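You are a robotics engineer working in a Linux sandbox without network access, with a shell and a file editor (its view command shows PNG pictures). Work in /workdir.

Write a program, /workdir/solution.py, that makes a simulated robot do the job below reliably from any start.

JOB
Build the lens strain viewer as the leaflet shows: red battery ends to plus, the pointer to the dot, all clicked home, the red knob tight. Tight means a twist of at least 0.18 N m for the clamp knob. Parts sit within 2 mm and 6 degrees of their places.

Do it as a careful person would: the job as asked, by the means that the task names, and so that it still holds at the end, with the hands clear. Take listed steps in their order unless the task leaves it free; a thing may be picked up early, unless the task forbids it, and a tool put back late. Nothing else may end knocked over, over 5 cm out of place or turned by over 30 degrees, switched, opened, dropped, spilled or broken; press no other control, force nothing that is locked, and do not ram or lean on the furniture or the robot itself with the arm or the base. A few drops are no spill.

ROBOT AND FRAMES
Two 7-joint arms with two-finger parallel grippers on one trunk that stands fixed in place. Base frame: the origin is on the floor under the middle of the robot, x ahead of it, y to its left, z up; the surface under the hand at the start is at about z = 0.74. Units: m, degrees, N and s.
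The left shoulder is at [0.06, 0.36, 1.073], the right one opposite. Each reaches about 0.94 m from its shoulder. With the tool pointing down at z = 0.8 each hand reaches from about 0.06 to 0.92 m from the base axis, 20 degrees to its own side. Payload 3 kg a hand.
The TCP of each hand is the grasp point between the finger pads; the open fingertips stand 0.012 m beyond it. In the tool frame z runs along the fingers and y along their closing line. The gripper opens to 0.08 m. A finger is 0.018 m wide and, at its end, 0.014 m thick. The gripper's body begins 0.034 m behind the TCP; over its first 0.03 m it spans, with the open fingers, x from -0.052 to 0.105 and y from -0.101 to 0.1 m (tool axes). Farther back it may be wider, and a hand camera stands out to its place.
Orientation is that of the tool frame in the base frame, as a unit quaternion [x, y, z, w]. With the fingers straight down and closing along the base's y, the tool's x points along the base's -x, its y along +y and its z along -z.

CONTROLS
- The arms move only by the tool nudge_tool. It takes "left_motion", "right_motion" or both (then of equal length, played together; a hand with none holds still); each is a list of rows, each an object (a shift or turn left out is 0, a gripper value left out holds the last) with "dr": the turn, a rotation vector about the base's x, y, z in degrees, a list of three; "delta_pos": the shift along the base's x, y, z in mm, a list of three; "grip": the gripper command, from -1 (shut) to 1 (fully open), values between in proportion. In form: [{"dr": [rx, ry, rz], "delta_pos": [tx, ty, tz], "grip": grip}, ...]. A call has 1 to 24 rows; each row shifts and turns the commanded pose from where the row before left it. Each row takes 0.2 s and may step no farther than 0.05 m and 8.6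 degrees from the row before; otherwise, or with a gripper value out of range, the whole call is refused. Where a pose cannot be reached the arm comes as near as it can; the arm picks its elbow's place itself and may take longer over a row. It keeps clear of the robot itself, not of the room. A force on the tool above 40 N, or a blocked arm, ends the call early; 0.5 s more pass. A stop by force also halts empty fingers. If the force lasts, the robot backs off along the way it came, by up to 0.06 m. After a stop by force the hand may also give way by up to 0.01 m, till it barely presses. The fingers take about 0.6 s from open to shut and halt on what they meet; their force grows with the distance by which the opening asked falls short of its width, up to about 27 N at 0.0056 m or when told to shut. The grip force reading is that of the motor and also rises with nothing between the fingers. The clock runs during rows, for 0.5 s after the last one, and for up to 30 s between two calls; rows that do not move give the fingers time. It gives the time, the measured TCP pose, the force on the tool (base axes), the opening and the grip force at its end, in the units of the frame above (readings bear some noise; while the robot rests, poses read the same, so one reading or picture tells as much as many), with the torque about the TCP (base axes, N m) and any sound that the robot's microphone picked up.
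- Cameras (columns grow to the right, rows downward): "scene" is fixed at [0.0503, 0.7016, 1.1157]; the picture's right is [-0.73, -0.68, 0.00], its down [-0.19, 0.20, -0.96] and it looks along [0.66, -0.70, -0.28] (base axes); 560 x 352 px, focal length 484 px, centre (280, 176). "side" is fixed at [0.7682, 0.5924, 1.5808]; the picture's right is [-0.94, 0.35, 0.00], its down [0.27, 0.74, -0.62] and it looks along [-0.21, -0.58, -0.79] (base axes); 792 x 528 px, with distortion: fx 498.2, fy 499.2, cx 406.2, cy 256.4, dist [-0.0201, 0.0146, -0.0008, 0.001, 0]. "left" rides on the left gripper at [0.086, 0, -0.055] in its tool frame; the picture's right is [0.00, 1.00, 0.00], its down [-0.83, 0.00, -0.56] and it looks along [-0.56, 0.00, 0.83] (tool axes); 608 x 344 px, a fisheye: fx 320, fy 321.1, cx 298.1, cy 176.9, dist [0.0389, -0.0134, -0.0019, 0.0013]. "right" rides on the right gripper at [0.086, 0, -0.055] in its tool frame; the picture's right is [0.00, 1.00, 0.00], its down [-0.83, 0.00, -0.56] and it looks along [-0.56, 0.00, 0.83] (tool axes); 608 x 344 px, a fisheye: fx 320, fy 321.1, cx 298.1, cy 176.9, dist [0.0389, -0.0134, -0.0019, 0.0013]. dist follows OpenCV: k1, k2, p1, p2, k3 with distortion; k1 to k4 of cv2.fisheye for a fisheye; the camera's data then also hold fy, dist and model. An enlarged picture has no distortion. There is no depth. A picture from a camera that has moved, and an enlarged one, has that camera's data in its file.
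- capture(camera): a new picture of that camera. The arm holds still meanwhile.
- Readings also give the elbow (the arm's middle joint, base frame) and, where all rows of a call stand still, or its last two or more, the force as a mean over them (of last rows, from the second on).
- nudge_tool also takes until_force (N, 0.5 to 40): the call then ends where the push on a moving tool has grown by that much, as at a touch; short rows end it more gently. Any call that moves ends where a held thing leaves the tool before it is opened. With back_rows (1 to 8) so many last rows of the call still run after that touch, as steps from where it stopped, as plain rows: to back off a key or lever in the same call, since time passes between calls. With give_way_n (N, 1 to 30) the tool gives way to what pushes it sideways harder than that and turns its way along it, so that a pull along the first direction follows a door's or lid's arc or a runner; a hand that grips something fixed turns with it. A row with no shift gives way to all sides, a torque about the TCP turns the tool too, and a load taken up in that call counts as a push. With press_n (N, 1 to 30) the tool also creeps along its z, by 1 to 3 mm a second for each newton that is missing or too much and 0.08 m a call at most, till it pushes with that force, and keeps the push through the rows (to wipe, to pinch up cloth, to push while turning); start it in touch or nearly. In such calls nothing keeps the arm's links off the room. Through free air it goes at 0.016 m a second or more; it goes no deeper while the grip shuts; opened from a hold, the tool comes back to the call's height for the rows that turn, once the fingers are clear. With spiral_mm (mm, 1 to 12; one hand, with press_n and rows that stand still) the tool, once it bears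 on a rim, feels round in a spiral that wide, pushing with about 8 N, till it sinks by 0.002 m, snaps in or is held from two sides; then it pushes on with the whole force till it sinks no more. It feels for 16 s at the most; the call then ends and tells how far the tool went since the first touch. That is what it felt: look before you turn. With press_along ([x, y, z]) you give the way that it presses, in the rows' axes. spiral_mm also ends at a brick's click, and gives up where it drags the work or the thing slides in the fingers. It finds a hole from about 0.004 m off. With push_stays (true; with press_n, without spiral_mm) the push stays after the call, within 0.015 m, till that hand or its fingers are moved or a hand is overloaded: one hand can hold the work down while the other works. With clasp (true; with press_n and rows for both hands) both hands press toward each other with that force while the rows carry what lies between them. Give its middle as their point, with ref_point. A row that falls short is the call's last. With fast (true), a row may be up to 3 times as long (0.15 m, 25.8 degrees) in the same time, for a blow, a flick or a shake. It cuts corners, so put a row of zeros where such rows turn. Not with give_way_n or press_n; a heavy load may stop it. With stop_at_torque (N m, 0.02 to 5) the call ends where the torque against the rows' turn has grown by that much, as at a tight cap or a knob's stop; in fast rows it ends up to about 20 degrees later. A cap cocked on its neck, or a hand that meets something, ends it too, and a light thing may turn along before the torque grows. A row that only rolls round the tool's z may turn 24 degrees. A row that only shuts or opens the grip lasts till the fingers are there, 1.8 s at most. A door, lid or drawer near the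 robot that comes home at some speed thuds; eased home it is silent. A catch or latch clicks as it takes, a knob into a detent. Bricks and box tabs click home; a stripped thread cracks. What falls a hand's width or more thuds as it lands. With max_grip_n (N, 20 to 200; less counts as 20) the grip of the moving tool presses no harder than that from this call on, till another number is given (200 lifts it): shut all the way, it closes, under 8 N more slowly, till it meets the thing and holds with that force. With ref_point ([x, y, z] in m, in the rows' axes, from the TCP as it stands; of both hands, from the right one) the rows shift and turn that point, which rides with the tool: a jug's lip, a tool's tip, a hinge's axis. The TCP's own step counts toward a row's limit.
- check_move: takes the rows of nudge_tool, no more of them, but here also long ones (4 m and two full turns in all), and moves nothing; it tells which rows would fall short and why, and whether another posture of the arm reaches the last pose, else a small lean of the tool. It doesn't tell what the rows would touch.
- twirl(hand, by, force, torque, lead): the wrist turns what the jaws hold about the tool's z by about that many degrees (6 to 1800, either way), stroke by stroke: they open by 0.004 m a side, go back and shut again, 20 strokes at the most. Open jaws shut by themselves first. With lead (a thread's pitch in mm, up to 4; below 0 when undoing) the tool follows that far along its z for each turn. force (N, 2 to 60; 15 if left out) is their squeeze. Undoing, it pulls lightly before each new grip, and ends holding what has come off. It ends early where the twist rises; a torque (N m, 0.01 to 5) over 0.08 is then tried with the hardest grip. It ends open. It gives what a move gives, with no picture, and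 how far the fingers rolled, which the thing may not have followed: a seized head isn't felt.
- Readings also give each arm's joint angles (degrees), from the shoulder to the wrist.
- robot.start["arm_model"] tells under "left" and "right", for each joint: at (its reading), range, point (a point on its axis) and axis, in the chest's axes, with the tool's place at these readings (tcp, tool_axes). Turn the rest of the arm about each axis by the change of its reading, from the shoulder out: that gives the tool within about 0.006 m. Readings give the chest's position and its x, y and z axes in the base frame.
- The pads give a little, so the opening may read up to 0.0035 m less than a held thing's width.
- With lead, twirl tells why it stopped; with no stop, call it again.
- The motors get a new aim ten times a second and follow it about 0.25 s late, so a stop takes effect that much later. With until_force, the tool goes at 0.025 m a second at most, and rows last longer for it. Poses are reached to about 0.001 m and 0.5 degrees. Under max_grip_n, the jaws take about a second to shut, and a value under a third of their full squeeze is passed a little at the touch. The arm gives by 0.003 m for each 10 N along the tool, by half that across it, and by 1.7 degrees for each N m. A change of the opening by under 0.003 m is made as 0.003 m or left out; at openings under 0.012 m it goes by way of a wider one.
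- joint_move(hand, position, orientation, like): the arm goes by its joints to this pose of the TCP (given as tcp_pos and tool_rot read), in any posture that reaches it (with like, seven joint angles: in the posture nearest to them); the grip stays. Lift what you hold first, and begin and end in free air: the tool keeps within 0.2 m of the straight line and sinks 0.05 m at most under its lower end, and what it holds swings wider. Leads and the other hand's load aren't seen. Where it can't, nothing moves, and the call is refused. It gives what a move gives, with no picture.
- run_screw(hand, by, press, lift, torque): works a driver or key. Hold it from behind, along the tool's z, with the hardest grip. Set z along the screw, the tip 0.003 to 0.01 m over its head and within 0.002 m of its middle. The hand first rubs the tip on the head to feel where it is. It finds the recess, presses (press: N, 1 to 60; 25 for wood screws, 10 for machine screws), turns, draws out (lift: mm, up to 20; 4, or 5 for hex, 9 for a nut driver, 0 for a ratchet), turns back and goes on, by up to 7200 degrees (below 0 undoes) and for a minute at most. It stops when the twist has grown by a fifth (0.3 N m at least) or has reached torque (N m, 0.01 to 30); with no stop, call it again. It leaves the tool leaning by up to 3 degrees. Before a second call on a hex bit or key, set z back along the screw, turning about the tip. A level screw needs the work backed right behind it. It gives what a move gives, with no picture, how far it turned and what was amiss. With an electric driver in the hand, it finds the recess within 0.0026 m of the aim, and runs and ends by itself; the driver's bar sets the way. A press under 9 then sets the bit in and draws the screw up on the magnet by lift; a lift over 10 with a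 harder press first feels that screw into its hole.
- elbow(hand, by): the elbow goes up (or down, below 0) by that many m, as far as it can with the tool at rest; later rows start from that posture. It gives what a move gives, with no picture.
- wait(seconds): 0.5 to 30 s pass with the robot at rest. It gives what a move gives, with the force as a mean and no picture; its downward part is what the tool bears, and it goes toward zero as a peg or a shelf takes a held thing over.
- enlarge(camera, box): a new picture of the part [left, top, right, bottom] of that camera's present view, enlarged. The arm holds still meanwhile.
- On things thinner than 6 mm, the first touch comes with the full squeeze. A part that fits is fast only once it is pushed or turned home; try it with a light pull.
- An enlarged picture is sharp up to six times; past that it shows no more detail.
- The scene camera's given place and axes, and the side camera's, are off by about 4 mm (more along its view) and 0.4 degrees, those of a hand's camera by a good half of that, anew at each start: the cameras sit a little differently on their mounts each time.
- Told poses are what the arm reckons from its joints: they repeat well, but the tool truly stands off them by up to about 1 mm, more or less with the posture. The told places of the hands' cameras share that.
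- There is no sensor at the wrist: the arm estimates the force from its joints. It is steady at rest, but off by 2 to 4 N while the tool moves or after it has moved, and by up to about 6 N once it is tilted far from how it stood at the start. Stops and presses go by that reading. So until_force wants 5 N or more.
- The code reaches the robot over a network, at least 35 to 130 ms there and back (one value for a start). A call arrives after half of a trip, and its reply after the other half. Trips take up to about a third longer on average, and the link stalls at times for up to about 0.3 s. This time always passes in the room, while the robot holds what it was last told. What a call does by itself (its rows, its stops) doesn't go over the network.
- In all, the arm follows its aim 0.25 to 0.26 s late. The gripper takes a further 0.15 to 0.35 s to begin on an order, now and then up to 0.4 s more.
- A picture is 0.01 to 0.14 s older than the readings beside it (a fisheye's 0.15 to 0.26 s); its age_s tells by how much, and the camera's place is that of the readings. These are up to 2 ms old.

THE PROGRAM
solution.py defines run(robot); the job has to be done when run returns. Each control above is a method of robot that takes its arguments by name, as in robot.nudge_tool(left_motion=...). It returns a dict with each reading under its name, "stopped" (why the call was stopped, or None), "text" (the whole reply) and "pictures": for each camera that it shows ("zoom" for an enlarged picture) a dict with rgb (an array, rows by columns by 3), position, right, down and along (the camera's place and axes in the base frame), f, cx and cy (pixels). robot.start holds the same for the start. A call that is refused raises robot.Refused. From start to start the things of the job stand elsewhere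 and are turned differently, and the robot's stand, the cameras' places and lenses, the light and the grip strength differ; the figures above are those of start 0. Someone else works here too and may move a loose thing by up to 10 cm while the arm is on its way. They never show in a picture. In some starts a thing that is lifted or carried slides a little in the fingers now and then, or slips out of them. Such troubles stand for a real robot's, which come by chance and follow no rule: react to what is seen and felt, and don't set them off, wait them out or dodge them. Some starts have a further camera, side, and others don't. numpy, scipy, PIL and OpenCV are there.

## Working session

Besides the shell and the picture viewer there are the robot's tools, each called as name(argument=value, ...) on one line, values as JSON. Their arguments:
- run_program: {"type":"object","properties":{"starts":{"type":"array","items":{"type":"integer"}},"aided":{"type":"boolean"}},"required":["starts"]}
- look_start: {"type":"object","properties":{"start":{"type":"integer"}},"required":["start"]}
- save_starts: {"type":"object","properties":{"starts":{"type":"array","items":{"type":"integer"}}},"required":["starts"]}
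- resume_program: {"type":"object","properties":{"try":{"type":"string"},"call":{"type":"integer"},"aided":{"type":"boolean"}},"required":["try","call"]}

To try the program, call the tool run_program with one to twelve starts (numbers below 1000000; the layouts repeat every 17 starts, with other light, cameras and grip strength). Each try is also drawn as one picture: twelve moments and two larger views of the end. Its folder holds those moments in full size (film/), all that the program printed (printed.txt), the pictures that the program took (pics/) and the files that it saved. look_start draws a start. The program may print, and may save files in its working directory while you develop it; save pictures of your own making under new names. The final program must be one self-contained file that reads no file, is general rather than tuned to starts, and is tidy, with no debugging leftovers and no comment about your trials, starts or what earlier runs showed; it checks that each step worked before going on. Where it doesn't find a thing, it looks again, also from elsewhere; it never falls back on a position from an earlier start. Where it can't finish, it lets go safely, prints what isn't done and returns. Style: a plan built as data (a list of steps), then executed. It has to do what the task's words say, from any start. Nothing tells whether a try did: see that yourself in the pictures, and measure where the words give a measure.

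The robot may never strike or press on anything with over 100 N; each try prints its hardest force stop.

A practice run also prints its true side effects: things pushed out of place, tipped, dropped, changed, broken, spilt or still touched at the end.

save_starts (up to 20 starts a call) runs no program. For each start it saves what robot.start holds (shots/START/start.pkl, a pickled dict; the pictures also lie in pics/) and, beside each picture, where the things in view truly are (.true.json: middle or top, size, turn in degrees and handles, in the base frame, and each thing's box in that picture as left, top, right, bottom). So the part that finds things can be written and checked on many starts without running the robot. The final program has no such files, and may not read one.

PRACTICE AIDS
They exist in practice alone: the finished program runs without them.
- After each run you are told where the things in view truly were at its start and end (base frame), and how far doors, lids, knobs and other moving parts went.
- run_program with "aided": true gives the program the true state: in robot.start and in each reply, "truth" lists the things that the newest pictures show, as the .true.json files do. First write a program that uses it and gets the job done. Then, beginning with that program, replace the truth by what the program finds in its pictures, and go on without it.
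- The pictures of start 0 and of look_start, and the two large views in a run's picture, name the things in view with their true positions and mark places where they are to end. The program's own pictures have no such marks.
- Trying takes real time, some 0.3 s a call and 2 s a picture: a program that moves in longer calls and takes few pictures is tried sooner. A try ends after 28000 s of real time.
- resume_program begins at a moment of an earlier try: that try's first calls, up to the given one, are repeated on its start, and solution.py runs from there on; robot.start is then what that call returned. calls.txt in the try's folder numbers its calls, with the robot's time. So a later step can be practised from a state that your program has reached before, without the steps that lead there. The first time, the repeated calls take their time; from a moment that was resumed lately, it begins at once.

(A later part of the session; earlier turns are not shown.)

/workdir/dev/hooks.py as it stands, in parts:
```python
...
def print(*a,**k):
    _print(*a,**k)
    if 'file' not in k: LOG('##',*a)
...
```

run_program(starts=[300,301,302,303,304])

```text
start 300: the program ran to its end; ended at 1058 s after 625 calls; force stops 0; side effects: none; picture: runs/087_start300/film.png
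truly, at the start (base frame, m): diffuser cup middle [0.637, -0.206, 0.766], turned -147.0 degrees; teal filter ring middle [0.541, -0.228, 0.758], turned 174.0 degrees; filter arm middle [0.64, 0.332, 0.771], turned -84.0 degrees; yellow filter ring middle [0.683, -0.327, 0.761], turned -122.0 degrees; eyepiece middle [0.534, -0.379, 0.766], turned -163.0 degrees; battery middle [0.541, 0.386, 0.759], turned 9.0 degrees; battery middle [0.703, 0.159, 0.755], turned -95.0 degrees; battery cover middle [0.48, 0.171, 0.761], turned 173.0 degrees; lamp module middle [0.572, -0.161, 0.763], turned -162.0 degrees; square column middle [0.647, 0.21, 0.821], turned -84.0 degrees; clamp knob middle [0.721, -0.206, 0.759], turned -175.0 degrees; dimmer knob middle [0.647, -0.407, 0.752], turned 178.0 degrees; right strain viewer parts board middle [0.611, -0.269, 0.75], turned -92.0 degrees; left strain viewer parts board middle [0.57, 0.283, 0.755], turned -84.0 degrees; viewer housing middle [0.629, 0.005, 0.764], turned -90.0 degrees; strain viewer leaflet middle [0.896, -0.026, 0.873], turned -97.0 degrees
truly, at the end (base frame, m): diffuser cup middle [0.659, 0.006, 0.792], turned -150.0 degrees; teal filter ring middle [0.66, 0.006, 0.804], turned 158.0 degrees; filter arm middle [0.659, 0.034, 0.87], turned -90.0 degrees; yellow filter ring middle [0.659, 0.007, 0.87], turned -122.0 degrees; eyepiece middle [0.66, 0.007, 0.886], turned -163.0 degrees; battery middle [0.591, -0.022, 0.767], turned -90.0 degrees; battery middle [0.591, 0.035, 0.766], turned -90.0 degrees; battery cover middle [0.591, 0.006, 0.783], turned 90.0 degrees; lamp module middle [0.659, 0.006, 0.79], turned -90.0 degrees; square column middle [0.659, 0.074, 0.829], turned 0.0 degrees; clamp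 knob middle [0.659, 0.074, 0.89], turned -173.0 degrees; dimmer knob middle [0.661, -0.06, 0.786], turned -90.0 degrees
battery 1: built in
battery 2: built in
cover: built in
dimmer knob: built in
lamp: built in
diffuser cup: built in
teal ring: built in
column: built in
filter arm: built in
clamp knob: built in
yellow ring: built in
eyepiece: built in

start 301: the program ran to its end; ended at 974 s after 568 calls; force stops 0; side effects: none; picture: runs/087_start301/film.png
truly, at the start (base frame, m): diffuser cup middle [0.586, -0.086, 0.762], turned 61.0 degrees; teal filter ring middle [0.648, -0.248, 0.758], turned 133.0 degrees; filter arm middle [0.609, 0.369, 0.771], turned -102.0 degrees; yellow filter ring middle [0.546, -0.18, 0.761], turned -90.0 degrees; eyepiece middle [0.409, -0.268, 0.76], turned -22.0 degrees; battery middle [0.442, 0.435, 0.759], turned 14.0 degrees; battery middle [0.456, 0.237, 0.759], turned -52.0 degrees; battery cover middle [0.522, 0.395, 0.761], turned -102.0 degrees; lamp module middle [0.478, -0.249, 0.763], turned -116.0 degrees; square column middle [0.579, 0.25, 0.821], turned -102.0 degrees; clamp knob middle [0.685, -0.156, 0.75], turned 39.0 degrees; dimmer knob middle [0.432, -0.183, 0.76], turned -72.0 degrees; left strain viewer parts board middle [0.527, 0.343, 0.755], turned -102.0 degrees; right strain viewer parts board middle [0.549, -0.225, 0.75], turned -90.0 degrees; viewer housing middle [0.579, 0.055, 0.764], turned -90.0 degrees
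truly, at the end (base frame, m): diffuser cup middle [0.609, 0.056, 0.792], turned 3.0 degrees; teal filter ring middle [0.609, 0.057, 0.804], turned 132.0 degrees; filter arm middle [0.609, 0.083, 0.87], turned -90.0 degrees; yellow filter ring middle [0.609, 0.056, 0.87], turned -90.0 degrees; eyepiece middle [0.609, 0.056, 0.886], turned 41.0 degrees; battery middle [0.541, 0.085, 0.766], turned -90.0 degrees; battery middle [0.54, 0.027, 0.767], turned -90.0 degrees; battery cover middle [0.54, 0.056, 0.783], turned -90.0 degrees; lamp module middle [0.608, 0.055, 0.79], turned -90.0 degrees; square column middle [0.609, 0.124, 0.829], turned -90.0 degrees; clamp knob middle [0.609, 0.124, 0.89], turned 98.0 degrees; dimmer knob middle [0.61, -0.01, 0.786], turned -90.0 degrees
battery 1: built in
battery 2: built in
cover: built in
dimmer knob: built in
lamp: built in
diffuser cup: built in
teal ring: built in
column: built in
filter arm: built in
clamp knob: built in
yellow ring: built in
eyepiece: built in

start 302: the program ran to its end; ended at 1056 s after 601 calls; force stops 0; side effects: none; picture: runs/087_start302/film.png
truly, at the start (base frame, m): diffuser cup middle [0.409, -0.288, 0.766], turned -69.0 degrees; teal filter ring middle [0.519, -0.318, 0.758], turned 79.0 degrees; filter arm middle [0.513, 0.372, 0.771], turned -96.0 degrees; yellow filter ring middle [0.451, -0.194, 0.761], turned 26.0 degrees; eyepiece middle [0.571, -0.148, 0.76], turned -90.0 degrees; battery middle [0.556, 0.231, 0.747], turned 86.0 degrees; battery middle [0.443, 0.247, 0.759], turned 34.0 degrees; battery cover middle [0.317, 0.283, 0.761], turned -28.0 degrees; lamp module middle [0.346, -0.16, 0.764], turned -80.0 degrees; square column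 middle [0.494, 0.252, 0.821], turned -96.0 degrees; clamp knob middle [0.432, -0.107, 0.759], turned 40.0 degrees; dimmer knob middle [0.405, -0.349, 0.76], turned 177.0 degrees; right strain viewer parts board middle [0.444, -0.229, 0.75], turned -80.0 degrees; strain viewer leaflet middle [0.719, -0.006, 0.873], turned -94.0 degrees; left strain viewer parts board middle [0.434, 0.339, 0.755], turned -96.0 degrees; viewer housing middle [0.479, 0.055, 0.764], turned -90.0 degrees
truly, at the end (base frame, m): diffuser cup middle [0.509, 0.055, 0.792], turned -66.0 degrees; teal filter ring middle [0.509, 0.055, 0.804], turned 79.0 degrees; filter arm middle [0.51, 0.082, 0.87], turned -90.0 degrees; yellow filter ring middle [0.509, 0.055, 0.87], turned 26.0 degrees; eyepiece middle [0.509, 0.055, 0.886], turned -55.0 degrees; battery middle [0.441, 0.084, 0.766], turned -90.0 degrees; battery middle [0.441, 0.026, 0.766], turned -90.0 degrees; battery cover middle [0.441, 0.055, 0.783], turned -90.0 degrees; lamp module middle [0.509, 0.055, 0.79], turned -90.0 degrees; square column middle [0.509, 0.123, 0.829], turned 180.0 degrees; clamp knob middle [0.509, 0.123, 0.89], turned 35.0 degrees; dimmer knob middle [0.511, -0.011, 0.786], turned -90.0 degrees
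battery 1: built in
battery 2: built in
cover: built in
dimmer knob: built in
lamp: built in
diffuser cup: built in
teal ring: built in
column: built in
filter arm: built in
clamp knob: built in
yellow ring: built in
eyepiece: built in

start 303: the program ran to its end; ended at 1188 s after 702 calls; force stops 0; side effects: none; picture: runs/087_start303/film.png
truly, at the start (base frame, m): diffuser cup middle [0.561, -0.241, 0.766], turned -11.0 degrees; teal filter ring middle [0.476, -0.446, 0.758], turned 124.0 degrees; filter arm middle [0.604, 0.316, 0.771], turned -84.0 degrees; yellow filter ring middle [0.549, -0.327, 0.761], turned -50.0 degrees; eyepiece middle [0.562, -0.465, 0.76], turned 66.0 degrees; battery middle [0.469, 0.171, 0.759], turned 161.0 degrees; battery middle [0.654, 0.156, 0.759], turned -174.0 degrees; battery cover middle [0.492, 0.313, 0.761], turned -49.0 degrees; lamp module middle [0.427, -0.221, 0.763], turned 146.0 degrees; square column middle [0.612, 0.194, 0.821], turned -84.0 degrees; clamp knob middle [0.676, -0.198, 0.754], turned -86.0 degrees; dimmer knob middle [0.683, -0.278, 0.752], turned -84.0 degrees; left strain viewer parts board middle [0.534, 0.266, 0.755], turned -84.0 degrees; right strain viewer parts board middle [0.547, -0.327, 0.75], turned -85.0 degrees; viewer housing middle [0.579, -0.045, 0.764], turned -90.0 degrees; strain viewer leaflet middle [0.803, -0.011, 0.873], turned -91.0 degrees
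truly, at the end (base frame, m): diffuser cup middle [0.61, -0.044, 0.792], turned -11.0 degrees; teal filter ring middle [0.609, -0.044, 0.804], turned 122.0 degrees; filter arm middle [0.61, -0.017, 0.87], turned -90.0 degrees; yellow filter ring middle [0.61, -0.044, 0.87], turned -50.0 degrees; eyepiece middle [0.61, -0.044, 0.886], turned 20.0 degrees; battery middle [0.541, -0.073, 0.766], turned -90.0 degrees; battery middle [0.542, -0.015, 0.767], turned -90.0 degrees; battery cover middle [0.541, -0.044, 0.783], turned -90.0 degrees; lamp module middle [0.609, -0.044, 0.79], turned 90.0 degrees; square column middle [0.61, 0.024, 0.829], turned 0.0 degrees; clamp knob middle [0.61, 0.024, 0.89], turned 40.0 degrees; dimmer knob middle [0.611, -0.11, 0.786], turned -90.0 degrees
battery 1: built in
battery 2: built in
cover: built in
dimmer knob: built in
lamp: built in
diffuser cup: built in
teal ring: built in
column: built in
filter arm: built in
clamp knob: built in
yellow ring: built in
eyepiece: built in

start 304: the program ran to its end; ended at 987 s after 589 calls; force stops 0; side effects: none; picture: runs/087_start304/film.png
truly, at the start (base frame, m): diffuser cup middle [0.489, -0.202, 0.766], turned 102.0 degrees; teal filter ring middle [0.467, -0.317, 0.756], turned -93.0 degrees; filter arm middle [0.655, 0.381, 0.771], turned -88.0 degrees; yellow filter ring middle [0.71, -0.093, 0.757], turned -88.0 degrees; eyepiece middle [0.669, -0.274, 0.766], turned -44.0 degrees; battery middle [0.705, 0.275, 0.759], turned 171.0 degrees; battery middle [0.493, 0.228, 0.759], turned -28.0 degrees; battery cover middle [0.559, 0.412, 0.761], turned -111.0 degrees; lamp module middle [0.713, -0.196, 0.763], turned 19.0 degrees; square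 column middle [0.654, 0.259, 0.821], turned -88.0 degrees; clamp knob middle [0.634, -0.108, 0.759], turned -72.0 degrees; dimmer knob middle [0.735, -0.285, 0.753], turned 45.0 degrees; left strain viewer parts board middle [0.581, 0.336, 0.755], turned -88.0 degrees; right strain viewer parts board middle [0.599, -0.225, 0.75], turned -90.0 degrees; viewer housing middle [0.629, 0.055, 0.764], turned -90.0 degrees; strain viewer leaflet middle [0.929, -0.044, 0.873], turned -92.0 degrees
truly, at the end (base frame, m): diffuser cup middle [0.658, 0.057, 0.792], turned 99.0 degrees; teal filter ring middle [0.658, 0.057, 0.804], turned -48.0 degrees; filter arm middle [0.658, 0.084, 0.87], turned -89.0 degrees; yellow filter ring middle [0.659, 0.057, 0.87], turned -121.0 degrees; eyepiece middle [0.659, 0.056, 0.886], turned -43.0 degrees; battery middle [0.591, 0.027, 0.766], turned -90.0 degrees; battery middle [0.59, 0.085, 0.767], turned -89.0 degrees; battery cover middle [0.59, 0.056, 0.783], turned -90.0 degrees; lamp module middle [0.658, 0.056, 0.79], turned 90.0 degrees; square column middle [0.658, 0.124, 0.829], turned 1.0 degrees; clamp knob middle [0.658, 0.124, 0.89], turned -76.0 degrees; dimmer knob middle [0.661, -0.009, 0.786], turned -89.0 degrees
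battery 1: built in
battery 2: built in
cover: built in
dimmer knob: it is no longer where it was
dimmer knob: built in
lamp: built in
diffuser cup: built in
teal ring: built in
column: built in
filter arm: built in
clamp knob: built in
yellow ring: built in
eyepiece: built in
```

```bash
cd /workdir; cmp solution.py dev/old/solution_085.py && echo "same as tried build"; wc -l solution.py; python -c "import solution; print(len(solution.PLAN), 'steps')"; echo "-- leftovers:"; grep -nE "open\(|pickle|truth|imwrite|imread|DEV|TODO|/workdir|start [0-9]|run [0-9]" solution.py; echo "-- prints:"; grep -n "print(" solution.py | cut -c1-130; echo "-- troubles in the 17 tries:"; grep -vH "built in" runs/08[567]_start*/printed.txt | cut -c1-150; grep -c "built in" runs/08[567]_start*/printed.txt | cut -d: -f2 | tr '\n' ' '
```

```text
same as tried build
2284 solution.py
12 steps
-- leftovers:
-- prints:
1864:                print(f"{step.part}: {trouble}")
1879:                print(f"while freeing the {arm.side} hand: {trouble}")
2133:            print(f"{step.part}: pressed in fully, but no click was heard")
2190:                print(f"filter arm: its ring is {offset:.1f} mm off the lamp")
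2278:            print("Not done:", ", ".join(left.part for left in PLAN[number:]))
2280:        print(f"{step.part}: built in")
2284:        print(f"The hands are not back at rest: {trouble}")
-- troubles in the 17 tries:
runs/085_start289/printed.txt:dimmer knob: the fingers did not close on it as planned
runs/085_start290/printed.txt:battery 2: it is no longer where it was
runs/085_start290/printed.txt:cover: no hand can get at it
runs/085_start291/printed.txt:lamp: it is no longer where it was
runs/085_start292/printed.txt:filter arm: the left arm was stopped: stopped in row 3 (left hand): the held thing left the tool; the commanded pose is 
runs/085_start292/printed.txt:eyepiece: the right arm was stopped: stopped (right hand): the held thing left the tool; the commanded pose is now the m
runs/086_start295/printed.txt:battery 1: it is no longer where it was
runs/086_start297/printed.txt:battery 1: it is no longer where it was
runs/086_start299/printed.txt:diffuser cup: it is no longer where it was
runs/087_start304/printed.txt:dimmer knob: it is no longer where it was
12 12 12 12 12 12 12 12 12 12 12 12 12 12 12 12 12 
```

View /workdir/runs/087_start304/film.png

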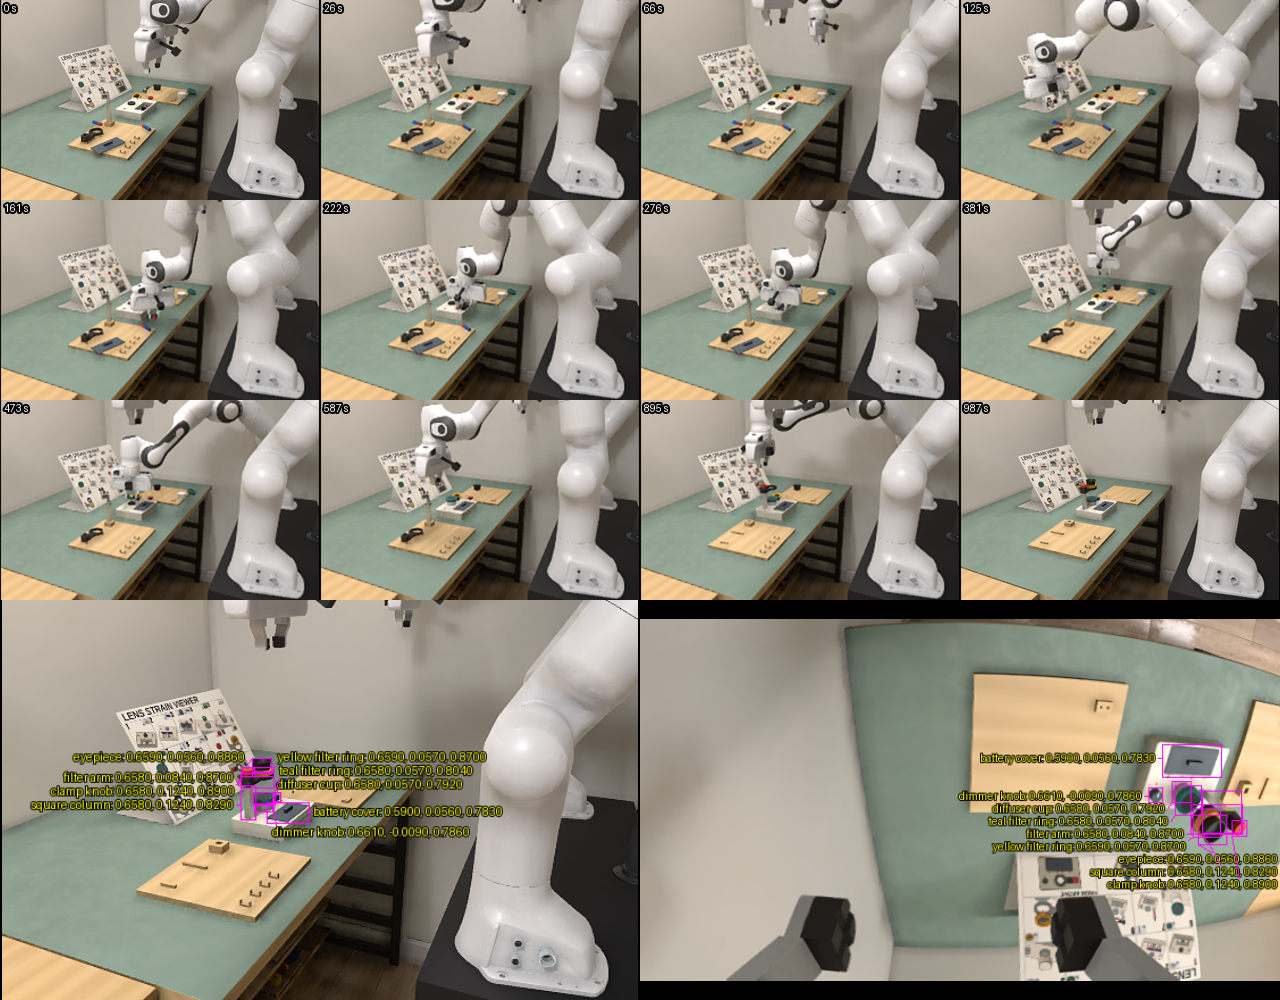

